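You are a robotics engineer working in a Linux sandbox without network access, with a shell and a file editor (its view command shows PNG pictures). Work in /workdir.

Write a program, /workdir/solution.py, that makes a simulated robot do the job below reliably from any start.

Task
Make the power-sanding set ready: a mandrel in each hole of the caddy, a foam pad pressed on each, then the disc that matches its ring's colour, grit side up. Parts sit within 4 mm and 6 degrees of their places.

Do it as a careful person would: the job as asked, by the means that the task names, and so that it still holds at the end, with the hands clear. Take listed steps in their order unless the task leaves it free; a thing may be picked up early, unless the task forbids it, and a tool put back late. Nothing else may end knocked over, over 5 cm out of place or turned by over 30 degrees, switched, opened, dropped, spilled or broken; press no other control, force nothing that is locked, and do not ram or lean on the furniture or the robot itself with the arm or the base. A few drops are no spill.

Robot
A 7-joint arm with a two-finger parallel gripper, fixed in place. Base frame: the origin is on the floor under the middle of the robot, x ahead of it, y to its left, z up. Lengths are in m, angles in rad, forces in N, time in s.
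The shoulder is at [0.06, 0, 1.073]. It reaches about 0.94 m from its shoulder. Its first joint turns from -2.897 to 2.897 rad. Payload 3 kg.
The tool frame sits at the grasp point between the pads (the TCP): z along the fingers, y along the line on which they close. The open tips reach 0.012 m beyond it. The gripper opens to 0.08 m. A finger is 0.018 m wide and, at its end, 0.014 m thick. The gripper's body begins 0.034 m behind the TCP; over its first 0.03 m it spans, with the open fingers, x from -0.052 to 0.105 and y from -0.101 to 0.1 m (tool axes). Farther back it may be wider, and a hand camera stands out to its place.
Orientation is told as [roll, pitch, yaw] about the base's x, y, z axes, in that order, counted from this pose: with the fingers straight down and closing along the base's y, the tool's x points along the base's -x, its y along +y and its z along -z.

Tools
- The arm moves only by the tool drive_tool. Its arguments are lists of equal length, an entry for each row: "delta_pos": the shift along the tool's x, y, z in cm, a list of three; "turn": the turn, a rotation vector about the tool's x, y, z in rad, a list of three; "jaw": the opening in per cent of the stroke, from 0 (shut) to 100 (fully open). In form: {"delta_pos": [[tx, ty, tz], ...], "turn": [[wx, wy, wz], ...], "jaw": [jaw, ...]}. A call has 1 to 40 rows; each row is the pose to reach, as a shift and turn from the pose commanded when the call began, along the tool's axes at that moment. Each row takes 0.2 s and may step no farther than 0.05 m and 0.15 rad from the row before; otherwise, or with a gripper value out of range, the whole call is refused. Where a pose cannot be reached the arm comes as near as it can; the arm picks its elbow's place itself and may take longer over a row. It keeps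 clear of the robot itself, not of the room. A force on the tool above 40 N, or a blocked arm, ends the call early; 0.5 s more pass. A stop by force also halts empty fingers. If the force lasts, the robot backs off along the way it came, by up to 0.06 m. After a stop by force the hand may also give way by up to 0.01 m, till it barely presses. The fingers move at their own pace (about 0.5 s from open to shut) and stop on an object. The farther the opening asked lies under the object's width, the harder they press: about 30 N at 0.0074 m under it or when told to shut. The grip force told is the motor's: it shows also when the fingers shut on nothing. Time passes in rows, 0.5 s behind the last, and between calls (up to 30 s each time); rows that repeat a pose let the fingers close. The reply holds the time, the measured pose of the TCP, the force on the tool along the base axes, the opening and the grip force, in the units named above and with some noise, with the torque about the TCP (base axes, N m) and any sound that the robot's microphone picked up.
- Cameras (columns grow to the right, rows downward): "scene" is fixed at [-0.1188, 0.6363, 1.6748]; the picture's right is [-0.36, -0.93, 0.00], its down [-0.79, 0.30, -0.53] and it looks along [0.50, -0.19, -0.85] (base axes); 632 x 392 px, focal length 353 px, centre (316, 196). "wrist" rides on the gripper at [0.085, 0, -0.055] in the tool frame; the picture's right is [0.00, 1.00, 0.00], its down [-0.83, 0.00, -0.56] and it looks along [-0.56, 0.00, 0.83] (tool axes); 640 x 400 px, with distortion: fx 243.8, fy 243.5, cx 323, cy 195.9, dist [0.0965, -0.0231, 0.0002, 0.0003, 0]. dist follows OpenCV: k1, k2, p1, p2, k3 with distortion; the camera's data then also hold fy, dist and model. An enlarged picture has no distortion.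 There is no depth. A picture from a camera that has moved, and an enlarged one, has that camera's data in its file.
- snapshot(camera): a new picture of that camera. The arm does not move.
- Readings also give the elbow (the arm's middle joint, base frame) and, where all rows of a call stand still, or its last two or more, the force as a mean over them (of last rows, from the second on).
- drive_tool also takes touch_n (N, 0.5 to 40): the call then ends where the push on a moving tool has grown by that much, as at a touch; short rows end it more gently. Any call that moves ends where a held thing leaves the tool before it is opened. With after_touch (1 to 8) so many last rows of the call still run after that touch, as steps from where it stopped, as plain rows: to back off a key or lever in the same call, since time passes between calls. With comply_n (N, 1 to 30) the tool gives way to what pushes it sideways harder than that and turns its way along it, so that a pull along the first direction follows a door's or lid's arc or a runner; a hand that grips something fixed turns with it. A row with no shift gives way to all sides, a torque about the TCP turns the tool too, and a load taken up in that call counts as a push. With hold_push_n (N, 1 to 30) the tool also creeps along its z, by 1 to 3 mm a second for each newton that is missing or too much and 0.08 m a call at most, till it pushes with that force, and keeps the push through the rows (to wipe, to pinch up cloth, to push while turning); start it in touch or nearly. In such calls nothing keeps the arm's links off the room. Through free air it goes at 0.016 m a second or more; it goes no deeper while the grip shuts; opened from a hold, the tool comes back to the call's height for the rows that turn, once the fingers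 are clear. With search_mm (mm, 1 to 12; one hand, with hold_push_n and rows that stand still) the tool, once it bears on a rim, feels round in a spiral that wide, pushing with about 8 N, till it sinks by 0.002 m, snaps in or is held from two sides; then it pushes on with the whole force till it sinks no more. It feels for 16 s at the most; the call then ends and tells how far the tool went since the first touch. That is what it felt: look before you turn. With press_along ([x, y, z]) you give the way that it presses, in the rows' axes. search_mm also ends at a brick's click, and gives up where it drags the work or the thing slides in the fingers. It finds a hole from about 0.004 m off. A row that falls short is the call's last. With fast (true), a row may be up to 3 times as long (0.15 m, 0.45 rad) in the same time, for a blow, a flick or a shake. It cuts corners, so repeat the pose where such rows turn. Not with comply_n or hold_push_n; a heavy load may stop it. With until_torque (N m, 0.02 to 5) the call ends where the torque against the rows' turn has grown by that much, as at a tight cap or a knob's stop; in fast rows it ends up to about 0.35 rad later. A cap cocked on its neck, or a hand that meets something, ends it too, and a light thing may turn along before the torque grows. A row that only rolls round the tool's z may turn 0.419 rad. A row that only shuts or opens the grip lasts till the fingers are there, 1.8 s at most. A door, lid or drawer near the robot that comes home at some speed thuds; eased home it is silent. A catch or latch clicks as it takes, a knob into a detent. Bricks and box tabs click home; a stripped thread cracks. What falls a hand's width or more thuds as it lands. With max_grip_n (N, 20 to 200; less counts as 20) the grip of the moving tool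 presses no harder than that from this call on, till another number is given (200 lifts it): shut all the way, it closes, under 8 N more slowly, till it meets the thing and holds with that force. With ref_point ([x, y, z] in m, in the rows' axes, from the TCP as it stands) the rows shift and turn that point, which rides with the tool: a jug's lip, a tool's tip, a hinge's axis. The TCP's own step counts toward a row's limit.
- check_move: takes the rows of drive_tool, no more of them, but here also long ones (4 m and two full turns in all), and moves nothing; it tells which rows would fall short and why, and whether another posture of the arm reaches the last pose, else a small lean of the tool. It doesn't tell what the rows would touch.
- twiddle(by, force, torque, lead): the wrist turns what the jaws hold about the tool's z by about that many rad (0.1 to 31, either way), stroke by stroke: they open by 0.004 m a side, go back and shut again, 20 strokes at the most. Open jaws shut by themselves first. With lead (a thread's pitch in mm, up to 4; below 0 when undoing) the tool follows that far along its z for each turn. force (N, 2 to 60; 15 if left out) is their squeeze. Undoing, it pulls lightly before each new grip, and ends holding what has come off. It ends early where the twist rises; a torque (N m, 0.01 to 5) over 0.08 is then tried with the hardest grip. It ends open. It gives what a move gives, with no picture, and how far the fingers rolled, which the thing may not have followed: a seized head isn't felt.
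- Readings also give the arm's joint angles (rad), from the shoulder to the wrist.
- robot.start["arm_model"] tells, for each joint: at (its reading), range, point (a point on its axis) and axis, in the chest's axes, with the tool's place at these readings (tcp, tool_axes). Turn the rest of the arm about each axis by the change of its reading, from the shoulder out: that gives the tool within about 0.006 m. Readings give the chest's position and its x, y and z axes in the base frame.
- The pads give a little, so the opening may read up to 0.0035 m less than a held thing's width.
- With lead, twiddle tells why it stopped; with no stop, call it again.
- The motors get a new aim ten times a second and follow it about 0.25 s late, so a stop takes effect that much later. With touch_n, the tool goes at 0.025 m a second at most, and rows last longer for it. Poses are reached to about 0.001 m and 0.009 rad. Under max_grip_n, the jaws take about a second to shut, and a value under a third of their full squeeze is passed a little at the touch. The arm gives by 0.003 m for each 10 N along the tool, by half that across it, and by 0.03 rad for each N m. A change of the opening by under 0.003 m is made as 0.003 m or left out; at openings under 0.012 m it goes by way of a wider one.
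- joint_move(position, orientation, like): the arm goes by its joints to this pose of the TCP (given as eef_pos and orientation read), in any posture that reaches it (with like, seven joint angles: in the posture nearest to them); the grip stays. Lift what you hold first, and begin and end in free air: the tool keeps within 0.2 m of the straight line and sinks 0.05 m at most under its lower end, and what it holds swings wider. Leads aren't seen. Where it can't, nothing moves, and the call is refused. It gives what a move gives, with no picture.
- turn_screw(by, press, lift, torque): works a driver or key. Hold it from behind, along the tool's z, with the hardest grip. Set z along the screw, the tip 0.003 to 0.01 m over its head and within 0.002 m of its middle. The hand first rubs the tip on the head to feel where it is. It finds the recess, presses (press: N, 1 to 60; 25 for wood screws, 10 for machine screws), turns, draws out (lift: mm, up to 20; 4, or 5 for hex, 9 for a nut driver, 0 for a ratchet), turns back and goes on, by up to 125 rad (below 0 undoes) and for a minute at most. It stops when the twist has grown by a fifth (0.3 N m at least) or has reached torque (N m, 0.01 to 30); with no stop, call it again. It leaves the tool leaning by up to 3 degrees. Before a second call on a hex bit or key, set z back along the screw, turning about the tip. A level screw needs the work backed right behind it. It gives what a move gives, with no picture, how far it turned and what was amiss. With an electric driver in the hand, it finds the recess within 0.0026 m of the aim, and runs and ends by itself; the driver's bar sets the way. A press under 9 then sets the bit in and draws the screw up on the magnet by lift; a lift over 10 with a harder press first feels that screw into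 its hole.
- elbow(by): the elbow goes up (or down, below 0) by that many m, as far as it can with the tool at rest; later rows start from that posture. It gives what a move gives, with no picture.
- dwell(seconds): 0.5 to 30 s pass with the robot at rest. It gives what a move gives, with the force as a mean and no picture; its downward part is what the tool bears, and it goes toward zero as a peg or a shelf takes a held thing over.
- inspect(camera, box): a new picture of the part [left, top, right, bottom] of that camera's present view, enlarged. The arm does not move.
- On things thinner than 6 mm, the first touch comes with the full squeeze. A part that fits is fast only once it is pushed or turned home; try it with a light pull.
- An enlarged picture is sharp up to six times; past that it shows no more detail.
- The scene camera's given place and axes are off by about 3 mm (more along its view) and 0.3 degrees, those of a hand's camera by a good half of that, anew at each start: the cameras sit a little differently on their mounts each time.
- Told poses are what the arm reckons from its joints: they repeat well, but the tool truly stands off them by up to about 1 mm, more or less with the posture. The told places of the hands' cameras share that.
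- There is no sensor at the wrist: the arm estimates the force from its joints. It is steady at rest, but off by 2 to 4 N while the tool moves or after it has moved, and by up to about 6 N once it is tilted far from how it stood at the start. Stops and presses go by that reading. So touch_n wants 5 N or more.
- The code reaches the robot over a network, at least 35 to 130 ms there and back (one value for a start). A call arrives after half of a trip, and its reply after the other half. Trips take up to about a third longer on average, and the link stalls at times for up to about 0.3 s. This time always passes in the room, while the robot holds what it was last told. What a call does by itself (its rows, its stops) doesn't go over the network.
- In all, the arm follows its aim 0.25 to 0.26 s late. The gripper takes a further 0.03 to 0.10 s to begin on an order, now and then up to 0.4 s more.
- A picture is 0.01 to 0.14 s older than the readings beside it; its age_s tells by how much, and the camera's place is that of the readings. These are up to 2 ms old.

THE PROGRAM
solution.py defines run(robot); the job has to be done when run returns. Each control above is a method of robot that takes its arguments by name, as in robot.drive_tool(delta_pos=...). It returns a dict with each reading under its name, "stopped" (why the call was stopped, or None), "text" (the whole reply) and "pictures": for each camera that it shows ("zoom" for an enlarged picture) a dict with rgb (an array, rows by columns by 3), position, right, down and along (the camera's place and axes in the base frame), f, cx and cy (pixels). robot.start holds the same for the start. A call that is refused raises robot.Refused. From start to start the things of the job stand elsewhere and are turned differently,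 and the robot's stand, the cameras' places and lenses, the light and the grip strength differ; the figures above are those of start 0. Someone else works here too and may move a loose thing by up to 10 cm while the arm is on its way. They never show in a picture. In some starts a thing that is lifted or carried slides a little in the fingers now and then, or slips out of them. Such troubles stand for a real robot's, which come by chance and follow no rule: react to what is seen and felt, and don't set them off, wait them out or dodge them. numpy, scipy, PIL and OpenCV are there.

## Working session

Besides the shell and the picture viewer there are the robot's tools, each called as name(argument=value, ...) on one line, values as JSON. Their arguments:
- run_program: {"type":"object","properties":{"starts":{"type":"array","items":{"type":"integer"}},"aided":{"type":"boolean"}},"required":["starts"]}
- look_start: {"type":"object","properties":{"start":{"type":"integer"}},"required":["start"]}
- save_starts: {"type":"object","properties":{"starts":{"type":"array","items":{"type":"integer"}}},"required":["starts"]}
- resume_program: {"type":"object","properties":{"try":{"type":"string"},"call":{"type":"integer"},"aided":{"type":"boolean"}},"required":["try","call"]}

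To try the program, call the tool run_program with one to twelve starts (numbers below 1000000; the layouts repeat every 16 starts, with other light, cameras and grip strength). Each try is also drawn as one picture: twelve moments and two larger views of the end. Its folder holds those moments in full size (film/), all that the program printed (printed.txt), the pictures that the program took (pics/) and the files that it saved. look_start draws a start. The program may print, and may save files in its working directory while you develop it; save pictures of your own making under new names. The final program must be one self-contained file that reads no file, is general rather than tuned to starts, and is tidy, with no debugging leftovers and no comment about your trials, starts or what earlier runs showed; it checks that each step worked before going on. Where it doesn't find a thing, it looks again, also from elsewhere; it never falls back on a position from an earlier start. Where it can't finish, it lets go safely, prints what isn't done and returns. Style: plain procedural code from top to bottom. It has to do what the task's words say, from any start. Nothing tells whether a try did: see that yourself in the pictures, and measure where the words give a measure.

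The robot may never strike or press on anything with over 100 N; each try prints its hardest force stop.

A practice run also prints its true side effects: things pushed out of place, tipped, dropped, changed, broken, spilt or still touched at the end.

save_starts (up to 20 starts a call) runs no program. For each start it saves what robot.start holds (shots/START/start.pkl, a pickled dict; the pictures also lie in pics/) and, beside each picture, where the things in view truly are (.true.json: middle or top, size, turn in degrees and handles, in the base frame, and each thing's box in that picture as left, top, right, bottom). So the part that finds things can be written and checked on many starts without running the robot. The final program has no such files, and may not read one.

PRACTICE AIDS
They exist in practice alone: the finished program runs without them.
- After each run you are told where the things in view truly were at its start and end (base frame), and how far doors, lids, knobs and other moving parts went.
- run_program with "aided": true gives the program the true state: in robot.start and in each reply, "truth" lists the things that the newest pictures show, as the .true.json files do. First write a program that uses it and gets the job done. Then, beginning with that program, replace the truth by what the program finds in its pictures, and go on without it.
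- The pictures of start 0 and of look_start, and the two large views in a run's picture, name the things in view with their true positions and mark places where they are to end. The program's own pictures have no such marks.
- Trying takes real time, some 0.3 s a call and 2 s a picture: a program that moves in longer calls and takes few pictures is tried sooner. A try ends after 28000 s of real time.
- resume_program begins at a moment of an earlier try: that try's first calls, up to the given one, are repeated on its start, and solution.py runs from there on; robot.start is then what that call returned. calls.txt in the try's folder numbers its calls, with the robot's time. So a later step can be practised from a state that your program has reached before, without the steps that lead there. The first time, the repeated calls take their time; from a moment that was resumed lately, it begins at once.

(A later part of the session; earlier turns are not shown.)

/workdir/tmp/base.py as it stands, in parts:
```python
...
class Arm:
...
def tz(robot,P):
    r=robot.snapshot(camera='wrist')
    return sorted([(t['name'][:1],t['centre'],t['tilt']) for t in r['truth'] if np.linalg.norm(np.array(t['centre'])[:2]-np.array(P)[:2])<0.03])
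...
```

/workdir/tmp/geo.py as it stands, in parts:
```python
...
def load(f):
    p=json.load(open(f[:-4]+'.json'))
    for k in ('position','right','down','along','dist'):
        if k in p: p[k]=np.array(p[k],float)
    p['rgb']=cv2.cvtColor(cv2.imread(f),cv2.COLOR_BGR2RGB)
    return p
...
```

```bash
cd /workdir && cat src/z_dev.py tmp/drop.py tmp/sum.sh tmp/lg.sh tmp/pc.py tmp/lib.py tmp/ed.py; ls runs | tail -20
```

```text
# ---- development log (not part of the final program)
import json as _json, time as _time, traceback as _tb
_DROP = {}; _rng = np.random.default_rng()
_T = []; _LOG = []; _J = [None]; _N = [0]
def _log(*a): _LOG.append('[%d] ' % _N[0] + ' '.join(str(x) for x in a))
def _f(v, k=1e3): return np.round(np.array(v) * k, 1).tolist()
def _tilt(a): return round(np.degrees(angle_between(a, UP)), 1)
_TR = {'mandrel': 'sanding mandrel', 'pad': 'foam pad', 'disc': 'abrasive disc'}
def _true(kind, top, axis):
    mid = top - axis * (0.0235 if kind == 'mandrel' else THICKNESS[kind] / 2)
    T = [t for t in _T if t['name'] == _TR[kind]]
    if not T: return ''
    t = min(T, key=lambda t: np.linalg.norm(mid - t['centre']))
    if np.linalg.norm(mid - t['centre']) > 0.03: return ''
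    return 'ERR %s truetilt %s' % (_f(mid - t['centre']), t['tilt'])
class _Robot:
    def __init__(s, r): s._r = r; s.start = r.start; s.Refused = r.Refused
    def __getattr__(s, name):
        def call(**k):
            _N[0] += 1
            if name == 'drive_tool' and _DROP and _J[0].held and is_holding(_J[0]) and len(k) == 3:
                way = np.linalg.norm(np.diff([[0, 0, 0]] + k['delta_pos'], axis=0), axis=1) / 100
                hits = np.flatnonzero(_rng.random(len(way)) < _DROP.get(_J[0].held.kind, 0) * (way + 0.004) * (way > 0.001))
                if len(hits):
                    n = hits[0]
                    k = dict(delta_pos=k['delta_pos'][:n + 1] + [k['delta_pos'][n]] * 3, turn=k['turn'][:n + 1] + [k['turn'][n]] * 3, jaw=k['jaw'][:n] + [80, 80] + k['jaw'][:1] * 2)
                    r = s._r.drive_tool(**k); r['stopped'] = 'INJECTED DROP of %s' % _J[0].held.colour
                    _log('  STOP', r['stopped'], r['eef_pos'], r.get('heard'))
                    return r
            r = getattr(s._r, name)(**k)
            if name == 'check_move':
                if 'would fall short' in r: _log('  check_move', r['text'][:200])
                return r
            if name == 'joint_move': _log('  JOINT_MOVE', r['joint angles'])
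            if r.get('truth'): _T[:] = r['truth']
            extra = {q: r[q] for q in r if 'sound' in q or 'hear' in q}
            if r.get('stopped') or extra: _log('  STOP', name, (r['stopped'] or '')[:110], extra, r.get('eef_pos'), r.get('gripper_width'))
            return r
        return call
def _wrap(name, show):
    f = globals()[name]
    def g(*a, **k):
        r = f(*a, **k); m = show(r, *a, **k)
        if m: _log(name, m)
        return r
    globals()[name] = g
_last = [None]
_fp = fit_part
_nf = [0]; _best = [0]
def fit_part(*a, **k):
    r = _fp(*a, **k); _last[0] = r; _nf[0] += 1; _best[0] = max(_best[0], r.share); return r
_wrap('note', lambda r, job, reply: _J.__setitem__(0, job))
_wrap('study_table', lambda r, job: 'FAILED' if not r else 'caddy %s %s card %s' % (_f(job.caddy), ''.join(c[0] for c in job.rings), bool(job.card)))
_wrap('plan_grasp', lambda r, job, p: '%s %s at %s tilt %s -> ' % (p.kind, p.colour, _f(p.top), _tilt(p.axis)) + ('None' if r is None else 'lean %.0f yaw %.0f gap %.1f stretch %.3f cost %.2f' % (np.degrees(np.arctan2(-r.grip.axis[0], -r.grip.axis[2])), np.degrees(coordinates(r.position, r.axes)[6] - azimuth(r.position)), r.gap * 1e3, stretch_of(r.position, r.axes), r.cost)))
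_wrap('measure_part', lambda r, *a: _last.__setitem__(0, r))
_hsv = [None]
_wrap('median_colour', lambda r, *a: _hsv.__setitem__(0, np.round(r, 2).tolist()))
_wrap('remeasure', lambda r, job, p, v: '  %s %s %d views share %.2f at %s tilt %s %s' % (r, p.colour, len(v), _last[0].share, _f(p.top), _tilt(p.axis), _true(p.kind, p.top, p.axis)))
_wrap('grasp_holds', lambda r, *a: None if r else '  no')
_wrap('reach_for', lambda r, job, p, v: '  %s share %.2f q %s' % (r is not None, _last[0].share, _f(job.reading['joint angles'], 1)))
_wrap('measure_held', lambda r, job: '  %s%s share %.2f top %s axis %s w %.1f f %.0f %s' % (r, ' MULTI' if _nf[0] > 3 else '', _best[0], _f(job.held.top), _f(job.held.axis[:2], 57.3), job.reading['gripper_width'] * 1e3, job.reading['gripper_force'], _true(job.held.kind, job.position + job.axes @ job.held.top, job.axes @ job.held.axis)))
_wrap('measure_seat', lambda r, job, h: '  hole %d %s' % (h, None if r is None else _f(r - seat_of(job, h))))
_wrap('lower_mandrel', lambda r, job, p, a: '  %s off %s' % (r, _f(job.position - p)))
_wrap('lower_flat', lambda r, job, p, a, t: '  off %s' % _f(job.position - p))
_wrap('is_seated', lambda r, job, h, p: '  %s hole %d share %.2f off %s tilt %s %s' % (r, h, _last[0].share, _f(_last[0].top - top_at(hole_places(job.caddy)[h], p.kind)), _tilt(_last[0].axis), _true(p.kind, _last[0].top, _last[0].axis)))
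_wrap('press', lambda r, job, h: '  %s' % r)
_wrap('travel', lambda r, job, p, a: None if r else 'FAILED to %s at %s q %s' % (_f(p), _f(job.position), _f(job.reading['joint angles'], 1)))
_wrap('survey', lambda r, job: 'loose %s stacks %s trays %d' % ([sum(p.kind == k for p in job.loose) for k in KINDS], [len(s) for s in job.stacks], len(job.trays)))
_wrap('look_round', lambda r, job, p: 'loose %s' % [sum(p.kind == k for p in job.loose) for k in KINDS])
_cs = [None]
_wrap('fit_caddy', lambda r, *a: _cs.__setitem__(0, r))
_wrap('follow_caddy', lambda r, job, v: '  %s share %.2f moved %.1f' % (r, _cs[0][1], 1e3 * np.linalg.norm(hole_places(_cs[0][0]) - hole_places(job.caddy), axis=1).max()) + (' NOW %s' % _f(job.caddy) if _cs[0][0] is job.caddy else ''))
_wrap('set_aside', lambda r, job: 'at %s' % _f(job.position))
_wrap('seat', lambda r, job: None if r is not None else 'FAILED holding %s at %s' % (is_holding(job), _f(job.position)))
_wrap('mend_posture', lambda r, job: None)
_wrap('stay', lambda r, job, rows=3, **k: k and '  %s F %s z %.4f' % (list(k), _f(r, 1), job.position[2]))
import pickle as _pk, copy as _cp
_DUMP = []
_lk = look
def look(job, *a, **k):
    v = _lk(job, *a, **k); _nf[0] = 0; _best[0] = 0
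    _DUMP.append(_cp.deepcopy(dict(call=_N[0], who=_tb.extract_stack()[-2].name, truth=list(_T), reading={q: job.reading[q] for q in ('gripper_width', 'gripper_force')},
                      job={q: x for q, x in vars(job).items() if q not in ('robot', 'reading', 'camera')})))
    return v
_run = run
def run(robot):
    t0 = _time.process_time()
    try:
        _run(_Robot(robot))
    except Exception:
        _log(_tb.format_exc()); print(_tb.format_exc()[-600:])
    finally:
        _log('stacks', [len(s) for s in _J[0].stacks])
        _log('end: clock', _J[0].reading['clock'], 'cpu %.0f' % (_time.process_time() - t0))
        if _T: _log('RESULT', _judge())
        open('log.txt', 'w').write('\n'.join(_LOG) + '\n')
        _pk.dump(_DUMP, open('dump.pkl', 'wb'))
def _judge():
    out = []; job = _J[0]
    lists = [e['truth'] for e in _DUMP[::-1][:14]]
    c = [t for T in lists for t in T if t['name'] == 'mandrel caddy'][0]; y = np.radians(c['yaw'])
    worst = 0; tilt = 0
    for place in hole_places(np.array([*(np.array(c['centre']) + 0.008 * heading(y + np.pi / 2)), y])):
        row = ''
        for kind, z in zip(KINDS, (0.776, 0.805, 0.8135)):
            near = [t for T in lists for t in T if t['name'] == _TR[kind] and np.linalg.norm(np.array(t['centre'])[:2] - place[:2]) < 0.02]
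            if not near: row += '?'; continue
            e = np.linalg.norm(np.array(near[0]['centre']) - [*place[:2], z]); worst = max(worst, e); tilt = max(tilt, near[0]['tilt'])
            row += str(min(9, int(round(e * 1e3))))
        out.append(row)
    return '%s worst %.1f mm %d deg' % (' '.join(out), worst * 1e3, tilt)
_DROP.update(mandrel=0.8, pad=0.8, disc=0.8)
#!/bin/sh
# sum.sh RUN : one line of results and the notable events of each try
for d in $(ls -d /workdir/runs/$1* | sort -t t -k3 -n); do
 echo "== $(basename $d) $(grep -h 'RESULT\|end:\|^\[[0-9]*] stacks' $d/log.txt | cut -d' ' -f2- | tr '\n' ' ') multi $(grep -c MULTI $d/log.txt) search $(grep -c search_mm $d/log.txt) replans $(grep -c 'grasp_holds' $d/log.txt)"
 grep -h "FAILED\|False\|JOINT\|heard\|set_aside\|None$\|NOW\|Error\|check_move\|STOP" $d/log.txt | grep -v "changed by as much\|it sank and bears" | cut -c1-${2:-150} | head -${3:-12}
done
#!/bin/sh
# lg.sh RUN from to
awk -v a=$2 -v b=$3 '{n=substr($1,2,length($1)-2)+0; if(n>=a&&n<=b) print}' $(ls -d /workdir/runs/$1* | tail -1)/log.txt | sed 's/the commanded pose[^{]*//; s/stopped in row//; s/drive_tool//; s/   */ /g' | cut -c1-${4:-190}
from lib import *
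# pc.py RUN cols width gamma call call ...   (nearest earlier picture of each call)
d=rundir(sys.argv[1]); M=picmap(d)
ns=[max(k for k in M if k<=int(a)) for a in sys.argv[5:]]
sheet([load(M[n])['rgb'] for n in ns],int(sys.argv[2]),int(sys.argv[3]),float(sys.argv[4]),ns); print(ns)
import sys,glob,json,pickle,time
exec(''.join(open(f).read() for f in sorted(glob.glob('/workdir/src/[a-y]_*.py'))))
from geo import load
def truths():
    for f in sorted(glob.glob('/workdir/runs/00[89]_*/truth.json'),key=lambda f:int(f.split('start')[1].split('/')[0])):
        yield f[:-10],json.load(open(f))['things']
def true_pose(T):
    c=[t for t in T if t['name']=='mandrel caddy'][0]; y=np.radians(c['yaw'])
    return np.array([*(np.array(c['centre'])+0.008*heading(y+np.pi/2)+[0,0,.018]),y])
np.set_printoptions(precision=2,suppress=True,linewidth=170)
import os
def rundir(p): return sorted(glob.glob(f'/workdir/runs/{p}*'))[-1]+'/'
def picmap(d):
    calls=[int(l.split()[0]) for l in open(d+'calls.txt') if l.split()[-1] in('snapshot','inspect')]
    fs=sorted([f for f in glob.glob(d+'pics/*.png') if not os.path.basename(f).startswith('000_')],key=lambda f:int(os.path.basename(f).split('_')[0]))
    return dict(zip(calls,fs))
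def sheet(ims,cols=3,w=480,gamma=1.0,labels=None):
    ims=[cv2.resize(i,(w,int(w*i.shape[0]/i.shape[1])),interpolation=cv2.INTER_AREA) for i in ims]
    if labels:
        for i,l in zip(ims,labels): cv2.putText(i,str(l),(3,15),0,0.5,(255,255,0),1)
    while len(ims)%cols: ims.append(ims[0]*0)
    rows=[]
    for k in range(0,len(ims),cols):
        h=max(i.shape[0] for i in ims[k:k+cols]); rows.append(np.hstack([cv2.copyMakeBorder(i,0,h-i.shape[0],0,0,0) for i in ims[k:k+cols]]))
    cv2.imwrite('/workdir/tmp/a.png',(255*(np.vstack(rows)[...,::-1]/255)**gamma).astype(np.uint8))
def dumps(p,who=None):
    for d in sorted(glob.glob(f'/workdir/runs/{p}*')):
        d+='/'; M=picmap(d)
        for e in pickle.load(open(d+'dump.pkl','rb')):
            if who and e['who'] not in who: continue
            e['job']=Record(**e['job']); e['file']=M[e['call']]; e['dir']=d; e['job'].reading=e['reading']
            yield e
def view_of(e):
    j=e['job']; pic=load(e['file']); v=make_view(pic,j.gain,j.mount); v.raw=pic['rgb']
    for low,high,_ in hand_boxes(e['reading']['gripper_width'])[:4]: hide(v,box_corners(low,high)@j.axes.T+j.position)
    if j.card and 'wrist' in e['file']: hide(v,card_corners(j.card))
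    return v
def dots(v,P,W,im,col=(0,255,0),r=14):
    for p,w in zip(project(v,P),W):
        if w>0: cv2.circle(im,tuple(np.int32(np.clip(p,-999,3000)*16)),r,col,-1,cv2.LINE_AA,4)
_fe=fit_edges; LAST={}
def fit_edges(views,model,*a):
    r=_fe(views,model,*a); LAST.update(model=model,values=r[0]); return r
def overlay(v,gamma=.6):
    im=(255*(v.raw/255)**gamma).astype(np.uint8); P,D,W=LAST['model'](LAST['values'],v); dots(v,P,W,im); return im
def overlay2(v,centre,half=.036,gamma=.5,z=3):
    P,D,W=LAST['model'](LAST['values'],v); px=project(v,P); n=unit(project(v,P+1e-4*D)-px)[:,::-1]*[1,-1]
    size=v.focal[0]/np.linalg.norm(v.eye-centre); gap,con=nearest_edges(v,px,n,max(2,.0004*size))
    ok=np.clip((con-.02)/.04,0,1)*np.clip(2-np.abs(gap)/max(.8,.0002*size),0,1)
    im=cv2.resize((255*(v.raw/255)**gamma).astype(np.uint8),None,fx=z,fy=z,interpolation=cv2.INTER_CUBIC)
    for p,w,o in zip(px,W,ok):
        if w>0: cv2.circle(im,tuple(np.int32(np.clip(p*z+(z-1)/2,-999,9000))),2 if w>.5 else 1,(0,255,0) if o>.5 else (255,0,0),-1)
    c=np.int32(project(v,centre)*z); r=int(half*size*z); im=cv2.copyMakeBorder(im,r,r,r,r,0)
    return im[c[1]:c[1]+2*r,c[0]:c[0]+2*r].copy()
def sub(f,old,new):
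    f='/workdir/src/'+f; s=open(f).read(); assert s.count(old)==1,(f,old,s.count(old)); open(f,'w').write(s.replace(old,new))
def between(f,start,end,new):
    f='/workdir/src/'+f; s=open(f).read(); a=s.index(start); b=s.index(end,a) if end else len(s); open(f,'w').write(s[:a]+new+s[b:])
024_start11
024_start12
024_start3
024_start4
024_start5
024_start6
024_start7
025_start12
026_start102
026_start109
026_start110
026_start111
026_start113
026_start120
026_start4
026_start5
027_start113
027_start120
027_start207
027_start4
```

View /workdir/start0/pics/000_scene.png

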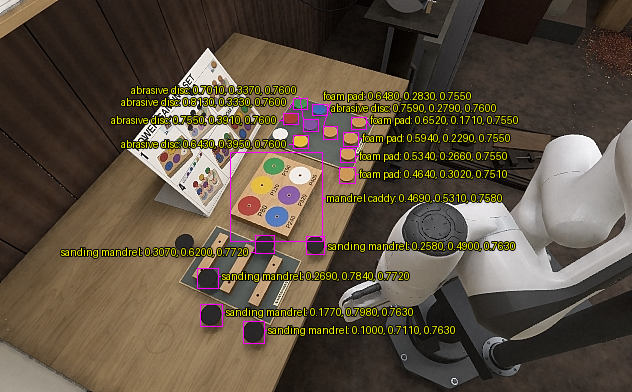

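```bash
cd /workdir && sh tmp/lg.sh 027_start113 425 470 170; cd tmp && python3 pc.py 027_start113 4 400 0.8 430 440 446 451 452 454 455 526
```

```text
[426] remeasure True orange 2 views share 0.92 at [506.6, 194.3, 769.9] tilt 58.0 ERR [-0.0, -0.1, -0.3] truetilt 56
[428] remeasure True orange 3 views share 0.93 at [506.4, 194.6, 769.6] tilt 56.9 ERR [-0.2, 0.0, -0.6] truetilt 56
[431] reach_for True share 0.96 q [0.6, 0.5, -0.2, 2.2, 0.7, 0.8, -2.6]
[434] measure_held True share 0.92 top [3.0, -0.0, 4.6] axis [31.3, 0.0] w 40.2 f 5 ERR [-0.2, -0.3, -1.0] truetilt 58
[436] check_move would fall short: row 1 (row 1: joint 6 at its end (1 is at the shoulder); short by 0.016 m and 0.0 rad; another posture of the arm reaches the last pose
[437] measure_held True share 0.99 top [2.1, 0.0, 7.6] axis [31.6, 0.0] w 40.2 f 4 ERR [-0.0, -0.4, -0.2] truetilt 1
[438] travel FAILED to [310.2, 344.8, 891.1] at [341.8, 311.8, 888.4] q [2.0, 0.3, -0.7, 2.6, 1.6, -0.4, -3.7]
[439] measure_held True share 1.00 top [2.1, -0.0, 7.6] axis [31.7, 0.0] w 40.2 f 4 ERR [0.2, -0.4, -0.1] truetilt 1
[440] travel FAILED to [445.0, 269.4, 890.9] at [343.9, 309.8, 886.8] q [1.7, 0.2, -0.5, 2.6, 1.6, -0.4, -3.7]
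[441] measure_held True share 1.00 top [2.1, -0.0, 7.6] axis [31.7, 0.0] w 40.2 f 5 ERR [-1.0, -0.3, -0.7] truetilt 2
[442] travel FAILED to [311.0, 358.9, 891.1] at [342.5, 312.0, 886.1] q [1.4, 0.2, -0.2, 2.6, 1.6, -0.5, -3.6]
[442] seat FAILED holding True at [342.5, 312.0, 886.1]
[443] STOP INJECTED DROP of orange [0.3248, 0.3303, 0.8825] None
[443] travel FAILED to [57.4, 623.3, 797.4] at [324.8, 330.3, 882.5] q [1.1, 0.3, 0.2, 2.6, 1.6, -0.6, -3.6]
[445] set_aside at [325.1, 328.9, 889.1]
[447] travel FAILED to [337.1, 327.3, 940.0] at [330.9, 327.3, 913.3] q [0.9, 0.2, 0.1, 2.2, 2.9, -0.6, -3.4]
[448] travel FAILED to [322.0, 340.6, 940.0] at [329.7, 327.1, 913.3] q [0.9, 0.2, 0.1, 2.2, 2.9, -0.6, -3.4]
[449] travel FAILED to [314.7, 322.9, 940.0] at [327.9, 325.8, 915.5] q [0.8, 0.2, 0.2, 2.2, 2.8, -0.6, -3.6]
[449] look_round loose [1, 2, 6]
[450] travel FAILED to [524.1, 24.2, 872.8] at [411.9, 194.3, 894.2] q [0.0, 0.3, 0.6, 2.2, 2.8, -0.6, -3.7]
[452] remeasure False orange 1 views share -0.70 at [519.5, 18.1, 759.6] tilt 0.3 ERR [-0.6, 0.1, -1.4] truetilt 0
[453] travel FAILED to [630.7, -91.3, 863.6] at [432.8, 165.4, 889.1] q [-0.1, 0.3, 0.6, 2.2, 2.8, -0.6, -3.7]
[455] remeasure False orange 1 views share -0.70 at [624.6, -95.9, 750.4] tilt 0.4 ERR [-1.4, 0.1, -1.6] truetilt 0
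[456] travel FAILED to [467.9, 353.9, 1129.1] at [432.5, 167.2, 889.7] q [-0.1, 0.3, 0.6, 2.2, 2.8, -0.6, -3.6]
[458] travel FAILED to [399.4, 612.2, 1129.1] at [431.2, 174.1, 892.1] q [-0.1, 0.3, 0.6, 2.2, 2.8, -0.6, -3.6]
[460] travel FAILED to [63.6, 580.0, 1129.1] at [423.5, 181.1, 895.8] q [0.0, 0.3, 0.6, 2.2, 2.8, -0.6, -3.6]
[462] travel FAILED to [714.0, 249.6, 1129.1] at [424.7, 181.2, 895.8] q [0.0, 0.3, 0.6, 2.2, 2.8, -0.6, -3.6]
[464] travel FAILED to [634.7, -78.3, 1129.1] at [426.1, 178.4, 897.7] q [-0.0, 0.3, 0.6, 2.2, 2.8, -0.6, -3.6]
[465] follow_caddy True share 0.90 moved 1.3
[465] survey loose [1, 4, 5] stacks [1, 1, 1, 2, 2, 2] trays 5
[466] travel FAILED to [341.5, 332.6, 906.3] at [419.9, 188.4, 896.6] q [0.0, 0.3, 0.6, 2.2, 2.8, -0.6, -3.6]
[468] remeasure True orange 1 views share 0.99 at [348.2, 307.3, 800.5] tilt 37.1 ERR [-0.1, -0.0, -0.3] truetilt 37
[468] plan_grasp pad orange at [348.2, 307.3, 800.5] tilt 37.1 -> lean -26 yaw 69 gap 4.6 stretch 0.295 cost 2.18
[430, 439, 441, 451, 452, 454, 455, 526]
```

View /workdir/tmp/a.png

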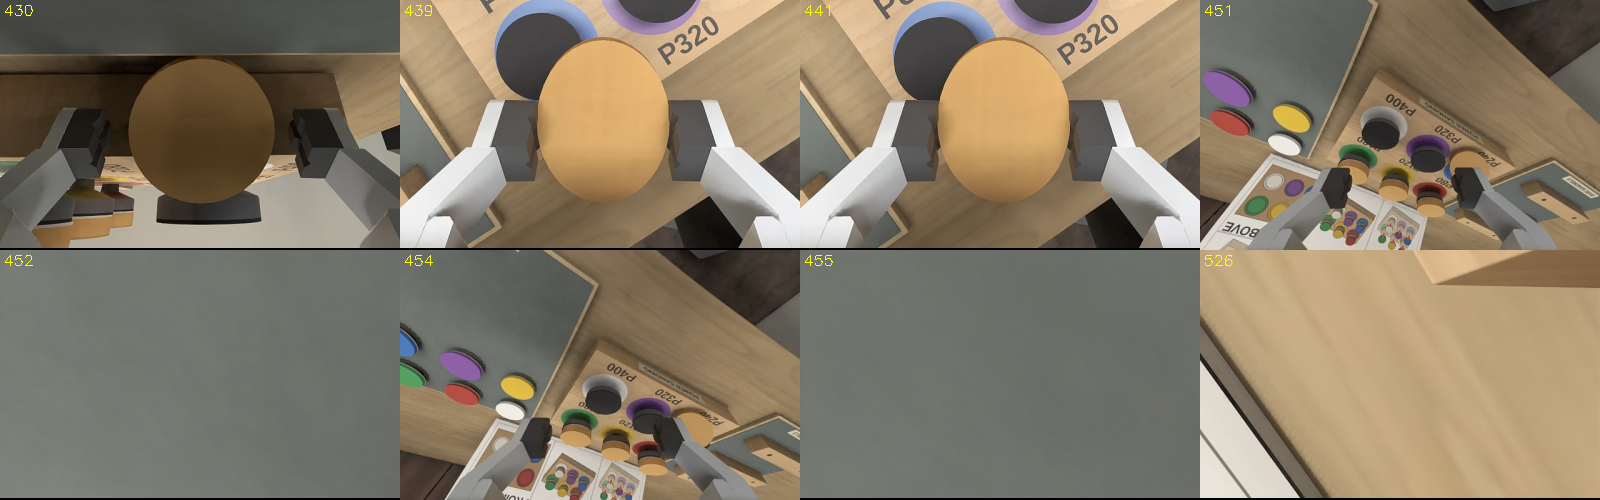

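```bash
cd /workdir && python3 -c "
import pickle,glob
s=pickle.load(open(sorted(glob.glob('shots/*/start.pkl'))[0],'rb'))
import json
m=s['arm_model']
print(type(m)); print(m if not isinstance(m,dict) else '\n'.join('%s %s'%(k,v) for k,v in m.items()))
print([k for k in s])
"; sh tmp/sum.sh 027_start4 170 45
```

```text
<class 'dict'>
at [0.89535, -0.37315, 0.7744, 2.44992, 0.31049, 0.98873, 1.457]
range [[-2.86234, 2.86234], [-1.72788, 1.72788], [-2.86234, 2.86234], [0.10472, 3.03687], [-2.86234, 2.86234], [-0.57596, 3.12414], [-3.64774, 2.07694]]
point [[0.06, 0.0, 0.0], [0.06, 0.0, 0.0], [-0.012, -0.0899, 0.2942], [-0.0227, -0.011, 0.3158], [-0.0072, 0.3533, 0.1697], [-0.0072, 0.3533, 0.1697], [0.0025, 0.4406, 0.0626]]
axis [[0.0, 0.0, 1.0], [-0.7804, 0.6253, 0.0], [-0.228, -0.2845, 0.9312], [-0.965, -0.0612, -0.255], [0.093, 0.8293, -0.551], [-0.9938, 0.1114, 0.0], [-0.0002, -0.0015, -1.0]]
slides [False, False, False, False, False, False, False]
tcp [0.0025, 0.4405, -0.0374]
tool_axes [[-1.0, -0.0021, 0.0002], [-0.0021, 1.0, -0.0015], [-0.0002, -0.0015, -1.0]]
['stopped', 'text', 'clock', 'eef_pos', 'orientation', 'force', 'torque', 'gripper_width', 'gripper_force', 'joint angles', 'elbow', 'chest position', 'chest axes', 'pictures', 'arm_model']
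== 027_start4 stacks [0, 3, 0, 3, 0, 3] end: clock 2937.9 cpu 409 RESULT ??? 012 ??? 111 ?7? 12? worst 7.1 mm 0 deg  multi 44 search 2 replans 17
[74]   STOP INJECTED DROP of black [0.4967, 0.3701, 0.903] None
[74] travel FAILED to [503.8, 333.6, 905.8] at [496.7, 370.1, 903.0] q [1.0, 0.3, -0.3, 2.1, 0.1, 0.7, 0.4]
[74] seat FAILED holding False at [496.7, 370.1, 903.0]
[187]   STOP INJECTED DROP of black [0.257, 0.6495, 0.8894] None
[187] travel FAILED to [443.2, 261.7, 905.5] at [257.0, 649.5, 889.4] q [1.3, 0.6, -0.1, 1.7, 0.1, 0.9, -0.7]
[187] seat FAILED holding False at [257.0, 649.5, 889.4]
[233]   JOINT_MOVE [0.658, 0.14, -0.052, 1.707, 0.003, 1.511, -0.009]
[248]   STOP INJECTED DROP of black [0.3153, 0.7273, 0.8892] None
[248] travel FAILED to [382.0, 312.9, 905.4] at [315.3, 727.3, 889.2] q [1.1, 1.0, 0.2, 1.1, -0.2, 1.1, 0.0]
[248] seat FAILED holding False at [315.3, 727.3, 889.2]
[285]   STOP INJECTED DROP of black [0.3021, 0.6171, 0.8725] thud
[285] travel FAILED to [383.8, 295.5, 903.2] at [302.1, 617.1, 872.5] q [1.1, 0.6, 0.2, 1.9, -0.9, 0.7, -0.7]
[285] seat FAILED holding False at [302.1, 617.1, 872.5]
[362] remeasure   False orange 1 views share 0.49 at [590.2, 198.3, 802.0] tilt 45.6 
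[365] remeasure   False orange 1 views share 0.31 at [614.2, 184.3, 830.0] tilt 45.6 
[380]   STOP INJECTED DROP of orange [0.6497, 0.0691, 0.8583] None
[380] travel FAILED to [497.9, 339.1, 897.3] at [649.7, 69.1, 858.3] q [0.4, 0.5, -0.2, 2.0, -0.1, 0.7, -1.4]
[380] seat FAILED holding False at [649.7, 69.1, 858.3]
[401]   STOP drive_tool stopped in row 3: the held thing left the tool; the commanded pose is now the measured one {} [0.6655, 0.0886, 0.762] 0.0378
[405]   STOP INJECTED DROP of orange [0.5035, 0.3314, 0.8969] None
[405] travel FAILED to [503.5, 330.7, 896.8] at [503.5, 331.4, 896.9] q [0.7, 0.3, -0.1, 2.2, 0.0, 0.7, -1.5]
[405] seat FAILED holding False at [503.5, 331.4, 896.9]
[457] remeasure   False orange 3 views share -0.21 at [718.9, 141.0, 760.9] tilt 0.3 
[457] reach_for   False share -0.21 q [0.4, 0.8, -0.3, 1.7, 0.3, 0.7, -1.3]
[469]   STOP drive_tool stopped in row 2: the held thing left the tool; the commanded pose is now the measured one {} [0.6614, 0.0541, 0.7622] 0.0383
[490] is_seated   False hole 5 share 0.94 off [-0.7, -4.0, -0.8] tilt 0.3 ERR [0.2, 0.1, -0.6] truetilt 0
[508] is_seated   False hole 5 share 0.95 off [-0.7, -4.0, -0.8] tilt 0.3 ERR [0.2, 0.1, -0.6] truetilt 0
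[554]   STOP drive_tool stopped in row 4: the held thing left the tool; the commanded pose is now the measured one {} [0.6579, 0.1949, 0.7629] 0.0381
[555]   STOP INJECTED DROP of orange [0.6579, 0.1954, 0.7835] None
[557] measure_held   False MULTI share 0.22 top [0.0, 0.0, 2.2] axis [-0.0, 0.0] w 39.2 f 0 ERR [-0.1, 3.5, 20.2] truetilt 0
[557] seat FAILED holding False at [657.9, 195.4, 783.4]
[578]   STOP drive_tool stopped in row 3: the held thing left the tool; the commanded pose is now the measured one {} [0.7366, 0.054, 0.7647] 0.0383
[581]   STOP INJECTED DROP of orange [0.6712, 0.0956, 0.8702] thud
[581] travel FAILED to [508.4, 199.2, 897.6] at [671.2, 95.6, 870.2] q [0.2, 0.5, -0.1, 1.8, 0.1, 0.9, -2.8]
[581] seat FAILED holding False at [671.2, 95.6, 870.2]
[603]   STOP drive_tool stopped in row 3: the held thing left the tool; the commanded pose is now the measured one {} [0.688, -0.0047, 0.766] 0.0381
[640]   STOP drive_tool stopped in row 2: the held thing left the tool; the commanded pose is now the measured one {} [0.5058, 0.2095, 0.8144] 0.0383
[648]   STOP drive_tool stopped in row 4: the force on the tool passed its limit at 40 N (the readings are from after the stop); the c {} [0.4462, 0.2624, 0.8583] 0.0386
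[650]   STOP drive_tool stopped in row 2: the force on the tool passed its limit at 40 N (the readings are from after the stop); the c {} [0.4466, 0.2625, 0.8551] 0.0386
[661] is_seated   False hole 1 share 0.36 off [-0.5, -0.1, -2.3] tilt 0.5 
[695]   STOP drive_tool  {'heard': 'thud, thud, thud, thud'} [0.5055, 0.3323, 0.8802] 0.0675
[696]   STOP drive_tool  {'heard': 'thud, thud'} [0.5048, 0.3307, 0.9121] 0.0675
[705]   STOP INJECTED DROP of orange [0.5046, 0.3321, 0.8518] None
[707] measure_held   False MULTI share 0.38 top [0.0, 0.0, 2.2] axis [-0.0, 0.0] w 38.9 f 0 
[707] seat FAILED holding False at [504.6, 332.1, 851.8]
```

```bash
cd /workdir && sh tmp/sum.sh 027_start207 170 50
```

```text
== 027_start207 stacks [3, 0, 0, 3, 1, 2] end: clock 2788.5 cpu 308 RESULT 10? ?02 011 ??? ??? 0?? worst 2.4 mm 0 deg  multi 30 search 0 replans 1
[30] remeasure   False black 1 views share 0.36 at [446.9, 127.7, 826.3] tilt 101.4 
[105]   STOP INJECTED DROP of black [0.6397, -0.0005, 0.8997] None
[105] travel FAILED to [627.8, -113.5, 904.7] at [639.7, -0.5, 899.7] q [0.2, 0.3, -0.2, 2.1, 0.1, 0.7, -0.9]
[105] seat FAILED holding False at [639.7, -0.5, 899.7]
[156]   STOP INJECTED DROP of black [0.4796, 0.1962, 0.8288] thud, thud
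[158] measure_held   False MULTI share 0.16 top [0.0, 0.0, -1.8] axis [-0.0, 0.0] w 31.9 f 0 
[158] seat FAILED holding False at [479.6, 196.1, 828.8]
[212]   STOP INJECTED DROP of black [0.6259, 0.095, 0.8985] thud
[212] travel FAILED to [547.5, -116.9, 905.6] at [625.9, 95.0, 898.5] q [0.5, 0.3, -0.3, 2.1, 0.2, 0.7, -2.6]
[212] seat FAILED holding False at [625.9, 95.0, 898.5]
[234]   STOP INJECTED DROP of black [0.6266, -0.1139, 0.8353] None
[236] measure_held   False MULTI share 0.21 top [0.0, 0.0, -1.8] axis [-0.0, 0.0] w 31.9 f 0 
[236] seat FAILED holding False at [626.6, -113.9, 835.3]
[248] remeasure   False black 1 views share 0.50 at [442.5, -107.1, 748.7] tilt 139.3 
[251] remeasure   False black 1 views share 0.51 at [484.7, -107.2, 797.2] tilt 135.0 
[286] remeasure   False black 1 views share 0.30 at [481.5, 78.7, 779.6] tilt 141.1 
[328]   STOP drive_tool stopped in row 4: the held thing left the tool; the commanded pose is now the measured one {} [0.4693, -0.2523, 0.7624] 0.035
[363]   STOP drive_tool stopped in row 4: the held thing left the tool; the commanded pose is now the measured one {} [0.6077, -0.2767, 0.7619] 0.0361
[370] measure_seat   hole 2 None
[405]   STOP drive_tool stopped in row 4: the held thing left the tool; the commanded pose is now the measured one {} [0.6076, -0.3587, 0.7625] 0.035
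[408] measure_held   False MULTI share 0.34 top [0.0, 0.0, 2.2] axis [-0.0, 0.0] w 39.1 f 0 
[408] seat FAILED holding False at [607.3, -359.0, 821.8]
[420] plan_grasp pad orange at [661.2, -160.8, 760.8] tilt 110.6 -> None
[420] reach_for   False share 0.64 q [-0.2, 0.5, -0.2, 1.9, 0.1, 0.8, -2.8]
[423] remeasure   False orange 1 views share 0.48 at [661.2, -160.8, 760.8] tilt 110.6 
[435]   STOP drive_tool stopped in row 4: the held thing left the tool; the commanded pose is now the measured one {} [0.4628, -0.4837, 0.7598] 0.0346
[470]   STOP drive_tool stopped in row 4: the held thing left the tool; the commanded pose is now the measured one {} [0.533, -0.3585, 0.7634] 0.0391
[484]   STOP drive_tool stopped in row 4: the held thing left the tool; the commanded pose is now the measured one {} [0.571, -0.4353, 0.762] 0.0391
[498]   STOP drive_tool stopped in row 4: the held thing left the tool; the commanded pose is now the measured one {} [0.6045, -0.3599, 0.762] 0.0384
[525] plan_grasp pad orange at [535.1, -361.9, 759.9] tilt 3.0 -> None
[525] reach_for   False share 1.00 q [0.0, 0.6, -0.6, 1.9, 0.1, 0.9, -1.1]
[537]   STOP drive_tool stopped in row 4: the held thing left the tool; the commanded pose is now the measured one {} [0.5721, -0.4414, 0.7625] 0.0384
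[541]   STOP INJECTED DROP of orange [0.5636, -0.3278, 0.8541] None
[541] travel FAILED to [541.4, -26.8, 896.0] at [563.6, -327.8, 854.1] q [-0.0, 0.5, -0.5, 2.0, 0.5, 0.7, -0.9]
[541] seat FAILED holding False at [563.6, -327.8, 854.1]
[553] remeasure   False orange 1 views share 0.53 at [687.0, -164.3, 787.0] tilt 44.3 
[565]   STOP drive_tool stopped in row 4: the held thing left the tool; the commanded pose is now the measured one {} [0.6247, -0.0221, 0.8122] 0.035
[573]   STOP drive_tool stopped in row 3: the force on the tool passed its limit at 40 N (the readings are from after the stop); the c {} [0.5443, -0.0254, 0.858] 0.0403
[575]   STOP drive_tool stopped in row 2: the force on the tool passed its limit at 40 N (the readings are from after the stop); the c {} [0.5467, -0.0262, 0.8553] 0.0403
[586] is_seated   False hole 0 share 0.40 off [-0.0, -0.3, -1.5] tilt 0.1 
[606]   STOP drive_tool stopped in row 4: the held thing left the tool; the commanded pose is now the measured one {} [0.5757, -0.3548, 0.7715] 0.0357
[610]   STOP INJECTED DROP of orange [0.5555, -0.207, 0.8744] thud
[610] travel FAILED to [528.6, -10.6, 896.0] at [555.5, -207.0, 874.4] q [0.4, 0.5, -0.7, 2.1, 0.1, 0.9, -1.5]
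[610] seat FAILED holding False at [555.5, -207.0, 874.4]
[665] remeasure   False orange 2 views share 0.35 at [688.9, -161.3, 792.6] tilt 62.9 
[665] reach_for   False share 0.35 q [0.6, 0.9, -1.1, 1.7, 0.8, 1.1, 0.8]
[671] plan_grasp pad orange at [533.9, -361.3, 760.3] tilt 5.7 -> None
[671] reach_for   False share 0.90 q [-0.2, 1.2, -0.8, 0.9, 0.4, 1.9, -0.5]
[683]   STOP drive_tool stopped in row 4: the held thing left the tool; the commanded pose is now the measured one {} [0.5382, -0.3626, 0.7659] 0.0357
[691] measure_seat   hole 2 None
```

```bash
cd /workdir && ls runs | cut -d_ -f1 | uniq -c | tr '\n' ' '; echo; for d in runs/01[0-9]_* runs/02[0-6]_*; do [ -f $d/log.txt ] && grep -H "left the tool\|heard" $d/log.txt | grep -v " 0.7[56][0-9]*\] 0.0[34]" | sed 's/runs\///; s/\/log.txt//; s/the commanded pose[^{]*//; s/drive_tool stopped in//; s/   */ /g' | cut -c1-150; done | head -50
```

```text
      1 002       1 003       1 004       1 005       1 006       1 007       4 008      12 009       1 010       1 011       1 012       3 013       1 014       1 015       1 016       1 017       1 018       1 019       1 020       1 021       1 022       4 023       8 024       1 025       8 026       4 027 
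013_start0:[425] STOP drive_tool {'heard': 'thud'} [0.4982, 0.4474, 0.9066] 0.0583
013_start9:[428] STOP row 7: the held thing left the tool; {'heard': 'thud'} [0.6101, 0.2281, 0.8746] 0.0329
024_start11:[523] STOP row 4: the held thing left the tool; {} [0.6044, 0.2284, 0.8238] 0.0438
026_start113:[301] STOP row 4: the held thing left the tool; {} [0.6432, 0.0966, 0.8687] 0.0386
026_start120:[55] STOP row 3: the held thing left the tool; {} [0.4668, 0.249, 0.8162] 0.0322
026_start120:[218] STOP row 8: the held thing left the tool; {} [0.2955, 0.3582, 0.8971] 0.0317
026_start120:[627] STOP row 12: the held thing left the tool; {} [0.5258, 0.1888, 0.9068] 0.0445
026_start4:[67] STOP drive_tool {'heard': 'thud'} [0.388, 0.5086, 0.8232] 0.0678
```

```bash
cd /workdir && sh tmp/lg.sh 027_start207 320 410 150 | grep -v "remeasure\|follow\|stay" | head -60; sed -n '326,330p;403,408p' runs/027_start207/calls.txt
```

```text
[327] reach_for True share 0.96 q [0.1, 0.6, -0.6, 2.3, 0.8, 0.5, -0.9]
[328] STOP 4: the held thing left the tool; {} [0.4693, -0.2523, 0.7624] 0.035
[330] measure_held True share 0.95 top [0.8, -0.1, 4.9] axis [17.6, 0.1] w 39.5 f 5 ERR [-0.3, -0.8, -0.9] truetilt 16
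[334] measure_seat hole 5 [-0.3, -0.3, 0.2]
[335] measure_held True share 0.92 top [1.3, -0.2, 4.9] axis [18.1, 0.1] w 39.5 f 6 ERR [-0.6, -0.7, -0.6] truetilt 0
[337] measure_held True share 0.97 top [1.1, -0.2, 5.2] axis [18.6, 0.1] w 39.9 f 5 ERR [-0.7, -0.3, -1.0] truetilt 0
[339] STOP 6: the force on the tool changed by as much as was asked; {} [0.7098, -0.1093, 0.8149] 0.0399
[339] lower_flat off [-0.1, 0.3, 0.5]
[342] is_seated True hole 5 share 1.00 off [-0.2, -0.1, 0.3] tilt 0.1 ERR [-0.0, -1.1, -0.7] truetilt 0
[350] press True
[351] is_seated True hole 5 share 0.97 off [-0.2, 0.0, -0.0] tilt 1.0 ERR [-0.9, -1.0, -1.1] truetilt 0
[354] plan_grasp pad orange at [607.3, -276.9, 760.3] tilt 0.3 -> lean 0 yaw 27 gap 2.5 stretch 0.536 cost 1.06
[362] reach_for True share 0.90 q [0.0, 0.8, -0.5, 1.9, 0.6, 0.6, -0.9]
[363] STOP 4: the held thing left the tool; {} [0.6077, -0.2767, 0.7619] 0.0361
[366] measure_held True MULTI share 0.95 top [2.6, 0.0, 3.7] axis [-0.2, -0.0] w 40.3 f 5 ERR [0.3, -0.3, -1.9] truetilt 1
[370] measure_seat hole 2 None
[372] measure_held True MULTI share 0.89 top [2.8, 0.1, 2.8] axis [-2.1, 0.0] w 40.3 f 5 ERR [0.0, -0.6, -1.0] truetilt 2
[376] measure_seat hole 4 [0.4, 0.1, -0.4]
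[377] measure_held True share 0.90 top [3.5, 0.0, 3.0] axis [-1.3, 0.1] w 40.3 f 4 ERR [-0.9, -0.7, -1.1] truetilt 1
[379] measure_held True share 0.92 top [3.8, 0.0, 2.8] axis [-1.4, 0.1] w 40.3 f 5 ERR [-1.0, -1.6, -0.9] truetilt 1
[381] lower_flat off [0.4, 0.1, 0.8]
[384] is_seated True hole 4 share 0.97 off [0.3, 0.4, -0.0] tilt 1.0 ERR [-0.3, -0.4, -1.0] truetilt 0
[392] press True
[393] is_seated True hole 4 share 0.95 off [0.5, 0.1, 0.2] tilt 1.0 ERR [-0.2, -0.6, -0.8] truetilt 0
[396] plan_grasp pad orange at [607.3, -359.2, 760.3] tilt 0.2 -> lean 0 yaw 48 gap 2.5 stretch 0.577 cost 0.93
[404] reach_for True share 0.90 q [-0.2, 0.9, -0.4, 1.7, 0.6, 0.7, -1.2]
[405] STOP 4: the held thing left the tool; {} [0.6076, -0.3587, 0.7625] 0.035
[408] measure_held False MULTI share 0.34 top [0.0, 0.0, 2.2] axis [-0.0, 0.0] w 39.1 f 0 
[408] seat FAILED holding False at [607.3, -359.0, 821.8]
326 440.3 s inspect
327 441.3 s drive_tool
328 442.7 s drive_tool
329 444.3 s drive_tool
330 444.4 s inspect
403 522.4 s inspect
404 523.4 s drive_tool
405 525.0 s drive_tool
406 527.0 s drive_tool
407 527.1 s inspect
408 528.1 s drive_tool
```

```bash
cd /workdir && cat tmp/base.py; for d in runs/026_* ; do echo $d $(grep "left the tool" $d/log.txt | grep " 0.7[56][0-9]*\] 0.0[34]" | awk '{print $NF}' | tr '\n' ' '); done; grep -h "measure_held" runs/026_*/log.txt | grep -o "w [0-9.]* f [0-9]*" | awk '$2>36 && $2<43 {print int($2), $4}' | sort | uniq -c | sort -k2n -k3n | tr '\n' ';'
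```

```text
import numpy as np, cv2, pickle
from scipy.spatial.transform import Rotation as Rot
R0=np.diag([-1.,1.,-1.])
def rot_of(o): return Rot.from_euler('xyz',o).as_matrix()@R0
def down(yaw): return rot_of([0,0,yaw])
class Arm:
    def __init__(s,robot):
        s.r=robot; s.last=robot.start; s.jaw=100
        s.sync()
    def sync(s):
        s.p=np.array(s.last['eef_pos'],float); s.R=rot_of(s.last['orientation'])
    def go(s,p,R=None,jaw=None,step=0.045,astep=0.14,hold=0,**kw):
        p=np.array(p,float); R=s.R if R is None else R
        if jaw is not None: s.jaw=jaw
        while True:
            d=s.R.T@(p-s.p); w=Rot.from_matrix(s.R.T@R).as_rotvec()
            n=max(1,int(np.ceil(max(np.linalg.norm(d)/step,np.linalg.norm(w)/astep))))
            m=min(n,40-hold)
            f=[(i+1)/n for i in range(m)]+[m/n]*hold
            s.last=s.r.drive_tool(delta_pos=[list(map(float,d*100*a)) for a in f],turn=[list(map(float,w*a)) for a in f],jaw=[float(s.jaw)]*len(f),**kw)
            if s.last['stopped']:
                s.sync(); return s.last
            s.p=s.p+s.R@d*f[-1]; s.R=s.R@Rot.from_rotvec(w*f[-1]).as_matrix()
            if m==n: return s.last
def zoom_at(robot,cam,P,size,pic):
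    d=np.array(P)-pic['position']; z=d@pic['along']
    x=d@pic['right']/z; y=d@pic['down']/z
    if 'dist' in pic:
        r2=x*x+y*y; k=1+pic['dist'][0]*r2+pic['dist'][1]*r2*r2; x*=k;y*=k
    u=pic['cx']+pic['f']*x; v=pic['cy']+pic['f']*y
    w=size*pic['f']/z/2; h=w*0.62
    H,W=pic['rgb'].shape[:2]
    return robot.inspect(camera=cam,box=[max(0,int(u-w)),max(0,int(v-h)),min(W,int(u+w)),min(H,int(v+h))])
def show(tag,r):
    print(tag,r['eef_pos'],r['orientation'][:2],'F',r.get('mean force',r['force']),'w',r['gripper_width'],r['gripper_force'],(r['stopped'] or '')[:60],[ (k,r[k]) for k in r if 'sound' in k or 'hear' in k or 'went' in k])
def near(r,p,d=0.04):
    for t in r['truth']:
        if np.linalg.norm(np.array(t['centre'])[:2]-np.array(p)[:2])<d: print('    ',t['name'],t['centre'],t['tilt'],t['foot_top_z'])
def look(robot,P,size=0.14):
    r=robot.snapshot(camera='wrist'); near(r,P)
    zoom_at(robot,'wrist',P,size,r['pictures']['wrist'])
def tz(robot,P):
    r=robot.snapshot(camera='wrist')
    return sorted([(t['name'][:1],t['centre'],t['tilt']) for t in r['truth'] if np.linalg.norm(np.array(t['centre'])[:2]-np.array(P)[:2])<0.03])
def free(a,p,jaw):
    a.go(a.p+[0,0,0.03],hold=2); a.sync(); a.go(p,jaw=jaw,hold=4); a.sync(); a.go(p,hold=2); a.sync()
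def pull(a,robot,P,zg,jaw=44,tag='',back=0.0075):
    free(a,[P[0],P[1],zg+0.03],85); a.go([P[0],P[1],zg],step=0.02,hold=2); z=a.last['eef_pos'][2]
    a.go(a.p,jaw=jaw,hold=4); f=a.last.get('mean force')
    a.go(a.p+[0,0,0.008],step=0.004,hold=2)
    print(tag,'pull z',z,f,tz(robot,P))
    a.go(a.p-[0,0,back],step=0.004,hold=3); print('    back',a.last.get('mean force')); a.go(a.p,jaw=85,hold=4)
def push(a,robot,P,ztop,N):
    free(a,[P[0],P[1],ztop+0.04],0); a.go([P[0],P[1],ztop+0.015],step=0.01,hold=2); f0=np.array(a.last['mean force'])
    a.go(a.p,hold=14,hold_push_n=N); a.sync(); z=a.p[2]
    a.go(a.p,hold=2); print('push',N,np.round(a.last['mean force']-f0,1),z,[(k,a.last[k]) for k in a.last if 'hear' in k],tz(robot,P))
runs/026_start102
runs/026_start109
runs/026_start110 0.0389
runs/026_start111
runs/026_start113 0.0394 0.0386 0.0394 0.0382
runs/026_start120 0.0402
runs/026_start4 0.0389 0.0378 0.0389 0.0392 0.0386 0.0386 0.0381 0.0392 0.0392 0.0378
runs/026_start5
      1 36 12;     11 36 13;     14 36 14;      2 36 15;      2 36 16;      1 36 20;      6 37 13;      3 37 14;      3 39 5;      1 39 6;     23 40 4;    102 40 5;      5 40 6;
```

```bash
cd /workdir && cat tmp/base.py > solution.py && cat >> solution.py <<'EOF'
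def jaws(robot,seq,**k):
    r=robot.drive_tool(delta_pos=[[0,0,0]]*len(seq),turn=[[0,0,0]]*len(seq),jaw=[s/0.8 for s in seq],**k)
    print(seq,k,'->',r['clock'],r['gripper_width'],r['gripper_force'],(r['stopped'] or '')[:45],[ (t['centre'],t['tilt']) for t in r.get('truth',[]) if np.linalg.norm(np.array(t['centre'])[:2]-[.607,-.359])<.03])
    return r
def run(robot):
    a=Arm(robot)
    def see(): print('   ',tz(robot,[.607,-.359]))
    for seq in ([52,48,44,41,39,39,39],[54,51,48,45,42,39,39,39],[46,39,39,39],[41,41,41,41],[39,39,39,39]):
        jaws(robot,seq); see(); jaws(robot,[39,39]) ; jaws(robot,[44,48,52,56,60,68,68]); see()
    jaws(robot,[39]*4,max_grip_n=20); see(); jaws(robot,[39,39])
EOF
```

```text
(no output)
```

resume_program(try="027_start207", call=404, aided=true)

```text
start 207: the program ran to its end; ended at 552 s after 28 calls; force stops 0; side effects: sm mandrel1 on the floor; sm pad4 is still touched; picture: runs/028_start207/film.png
truly, at the start (base frame, m): mandrel caddy middle [0.625, -0.059, 0.758], turned -177.0 degrees; sanding mandrel middle [0.541, 0.36, 0.763], turned -111.0 degrees; foam pad middle [0.471, -0.251, 0.753], turned -47.0 degrees; abrasive disc middle [0.76, -0.358, 0.76], turned -90.0 degrees; sanding mandrel middle [0.48, 0.197, 0.763], turned 95.0 degrees; foam pad middle [0.532, -0.358, 0.755], turned -90.0 degrees; abrasive disc middle [0.684, -0.276, 0.76], turned -90.0 degrees; sanding mandrel middle [0.66, 0.227, 0.772], turned -93.0 degrees; foam pad middle [0.465, -0.483, 0.752], turned 111.0 degrees; abrasive disc middle [0.76, -0.44, 0.76], turned -90.0 degrees; sanding mandrel middle [0.611, 0.097, 0.772], turned 102.0 degrees; foam pad middle [0.608, -0.276, 0.755], turned -90.0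 degrees; abrasive disc middle [0.684, -0.44, 0.76], turned -90.0 degrees; sanding mandrel middle [0.719, 0.341, 0.763], turned -173.0 degrees; foam pad middle [0.608, -0.358, 0.755], turned -90.0 degrees; abrasive disc middle [0.684, -0.358, 0.76], turned -90.0 degrees
truly, at the end (base frame, m): mandrel caddy middle [0.625, -0.059, 0.758], turned -177.0 degrees; sanding mandrel middle [0.543, -0.025, 0.776], turned -134.0 degrees; foam pad middle [0.708, -0.109, 0.805], turned -23.0 degrees; abrasive disc middle [0.76, -0.358, 0.76], turned -90.0 degrees; foam pad middle [0.532, -0.358, 0.755], turned -90.0 degrees; abrasive disc middle [0.684, -0.276, 0.76], turned -90.0 degrees; sanding mandrel middle [0.623, -0.021, 0.776], turned -167.0 degrees; foam pad middle [0.465, -0.483, 0.752], turned 111.0 degrees; abrasive disc middle [0.76, -0.44, 0.76], turned -90.0 degrees; foam pad middle [0.628, -0.113, 0.805], turned -69.0 degrees; abrasive disc middle [0.684, -0.44, 0.76], turned -90.0 degrees; sanding mandrel middle [0.548, -0.117, 0.776], turned 86.0 degrees; foam pad middle [0.606, -0.359, 0.755], turned -84.0 degrees; abrasive disc middle [0.684, -0.358, 0.76], turned -90.0 degrees; sanding mandrel middle [0.627, -0.114, 0.776], turned -44.0 degrees; foam pad middle [0.571, -0.434, 0.755], turned -134.0 degrees
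[52, 48, 44, 41, 39, 39, 39] {} -> 525.7 0.0403 5.7  [([0.606, -0.359, 0.755], 0)]
    [('f', [0.606, -0.359, 0.755], 0)]
[39, 39] {} -> 526.8 0.0399 5.6  [([0.606, -0.359, 0.755], 0)]
[44, 48, 52, 56, 60, 68, 68] {} -> 529.0 0.068 0.1  [([0.606, -0.359, 0.755], 0)]
    [('f', [0.606, -0.359, 0.755], 0)]
[54, 51, 48, 45, 42, 39, 39, 39] {} -> 531.6 0.0399 4.7  [([0.606, -0.359, 0.755], 0)]
    [('f', [0.606, -0.359, 0.755], 0)]
[39, 39] {} -> 532.7 0.0399 5.1  [([0.606, -0.359, 0.755], 0)]
[44, 48, 52, 56, 60, 68, 68] {} -> 535.1 0.0676 0.0  [([0.606, -0.359, 0.755], 0)]
    [('f', [0.606, -0.359, 0.755], 0)]
[46, 39, 39, 39] {} -> 536.8 0.038 7.2 stopped in row 4: the held thing left the too [([0.606, -0.359, 0.755], 0)]
    [('f', [0.606, -0.359, 0.755], 0)]
[39, 39] {} -> 537.9 0.038 7.5  [([0.606, -0.359, 0.755], 0)]
[44, 48, 52, 56, 60, 68, 68] {} -> 540.0 0.068 0.0  [([0.606, -0.359, 0.755], 0)]
    [('f', [0.606, -0.359, 0.755], 0)]
[41, 41, 41, 41] {} -> 541.4 0.0399 5.5 stopped in row 3: the held thing left the too [([0.606, -0.359, 0.755], 0)]
    [('f', [0.606, -0.359, 0.755], 0)]
[39, 39] {} -> 542.4 0.0399 5.5  [([0.606, -0.359, 0.755], 0)]
[44, 48, 52, 56, 60, 68, 68] {} -> 544.8 0.0684 0.1  [([0.606, -0.359, 0.755], 0)]
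    [('f', [0.606, -0.359, 0.755], 0)]
[39, 39, 39, 39] {} -> 546.1 0.0388 6.7 stopped in row 2: the held thing left the too [([0.606, -0.359, 0.755], 0)]
    [('f', [0.606, -0.359, 0.755], 0)]
[39, 39] {} -> 547.2 0.0384 6.8  [([0.606, -0.359, 0.755], 0)]
[44, 48, 52, 56, 60, 68, 68] {} -> 549.4 0.0676 0.0  [([0.606, -0.359, 0.755], 0)]
    [('f', [0.606, -0.359, 0.755], 0)]
[39, 39, 39, 39] {'max_grip_n': 20} -> 551.4 0.035 13.8 stopped in row 4: the held thing left the too [([0.606, -0.359, 0.755], 0)]
    [('f', [0.606, -0.359, 0.755], 0)]
[39, 39] {} -> 552.5 0.0403 4.6  [([0.606, -0.359, 0.755], 0)]
```

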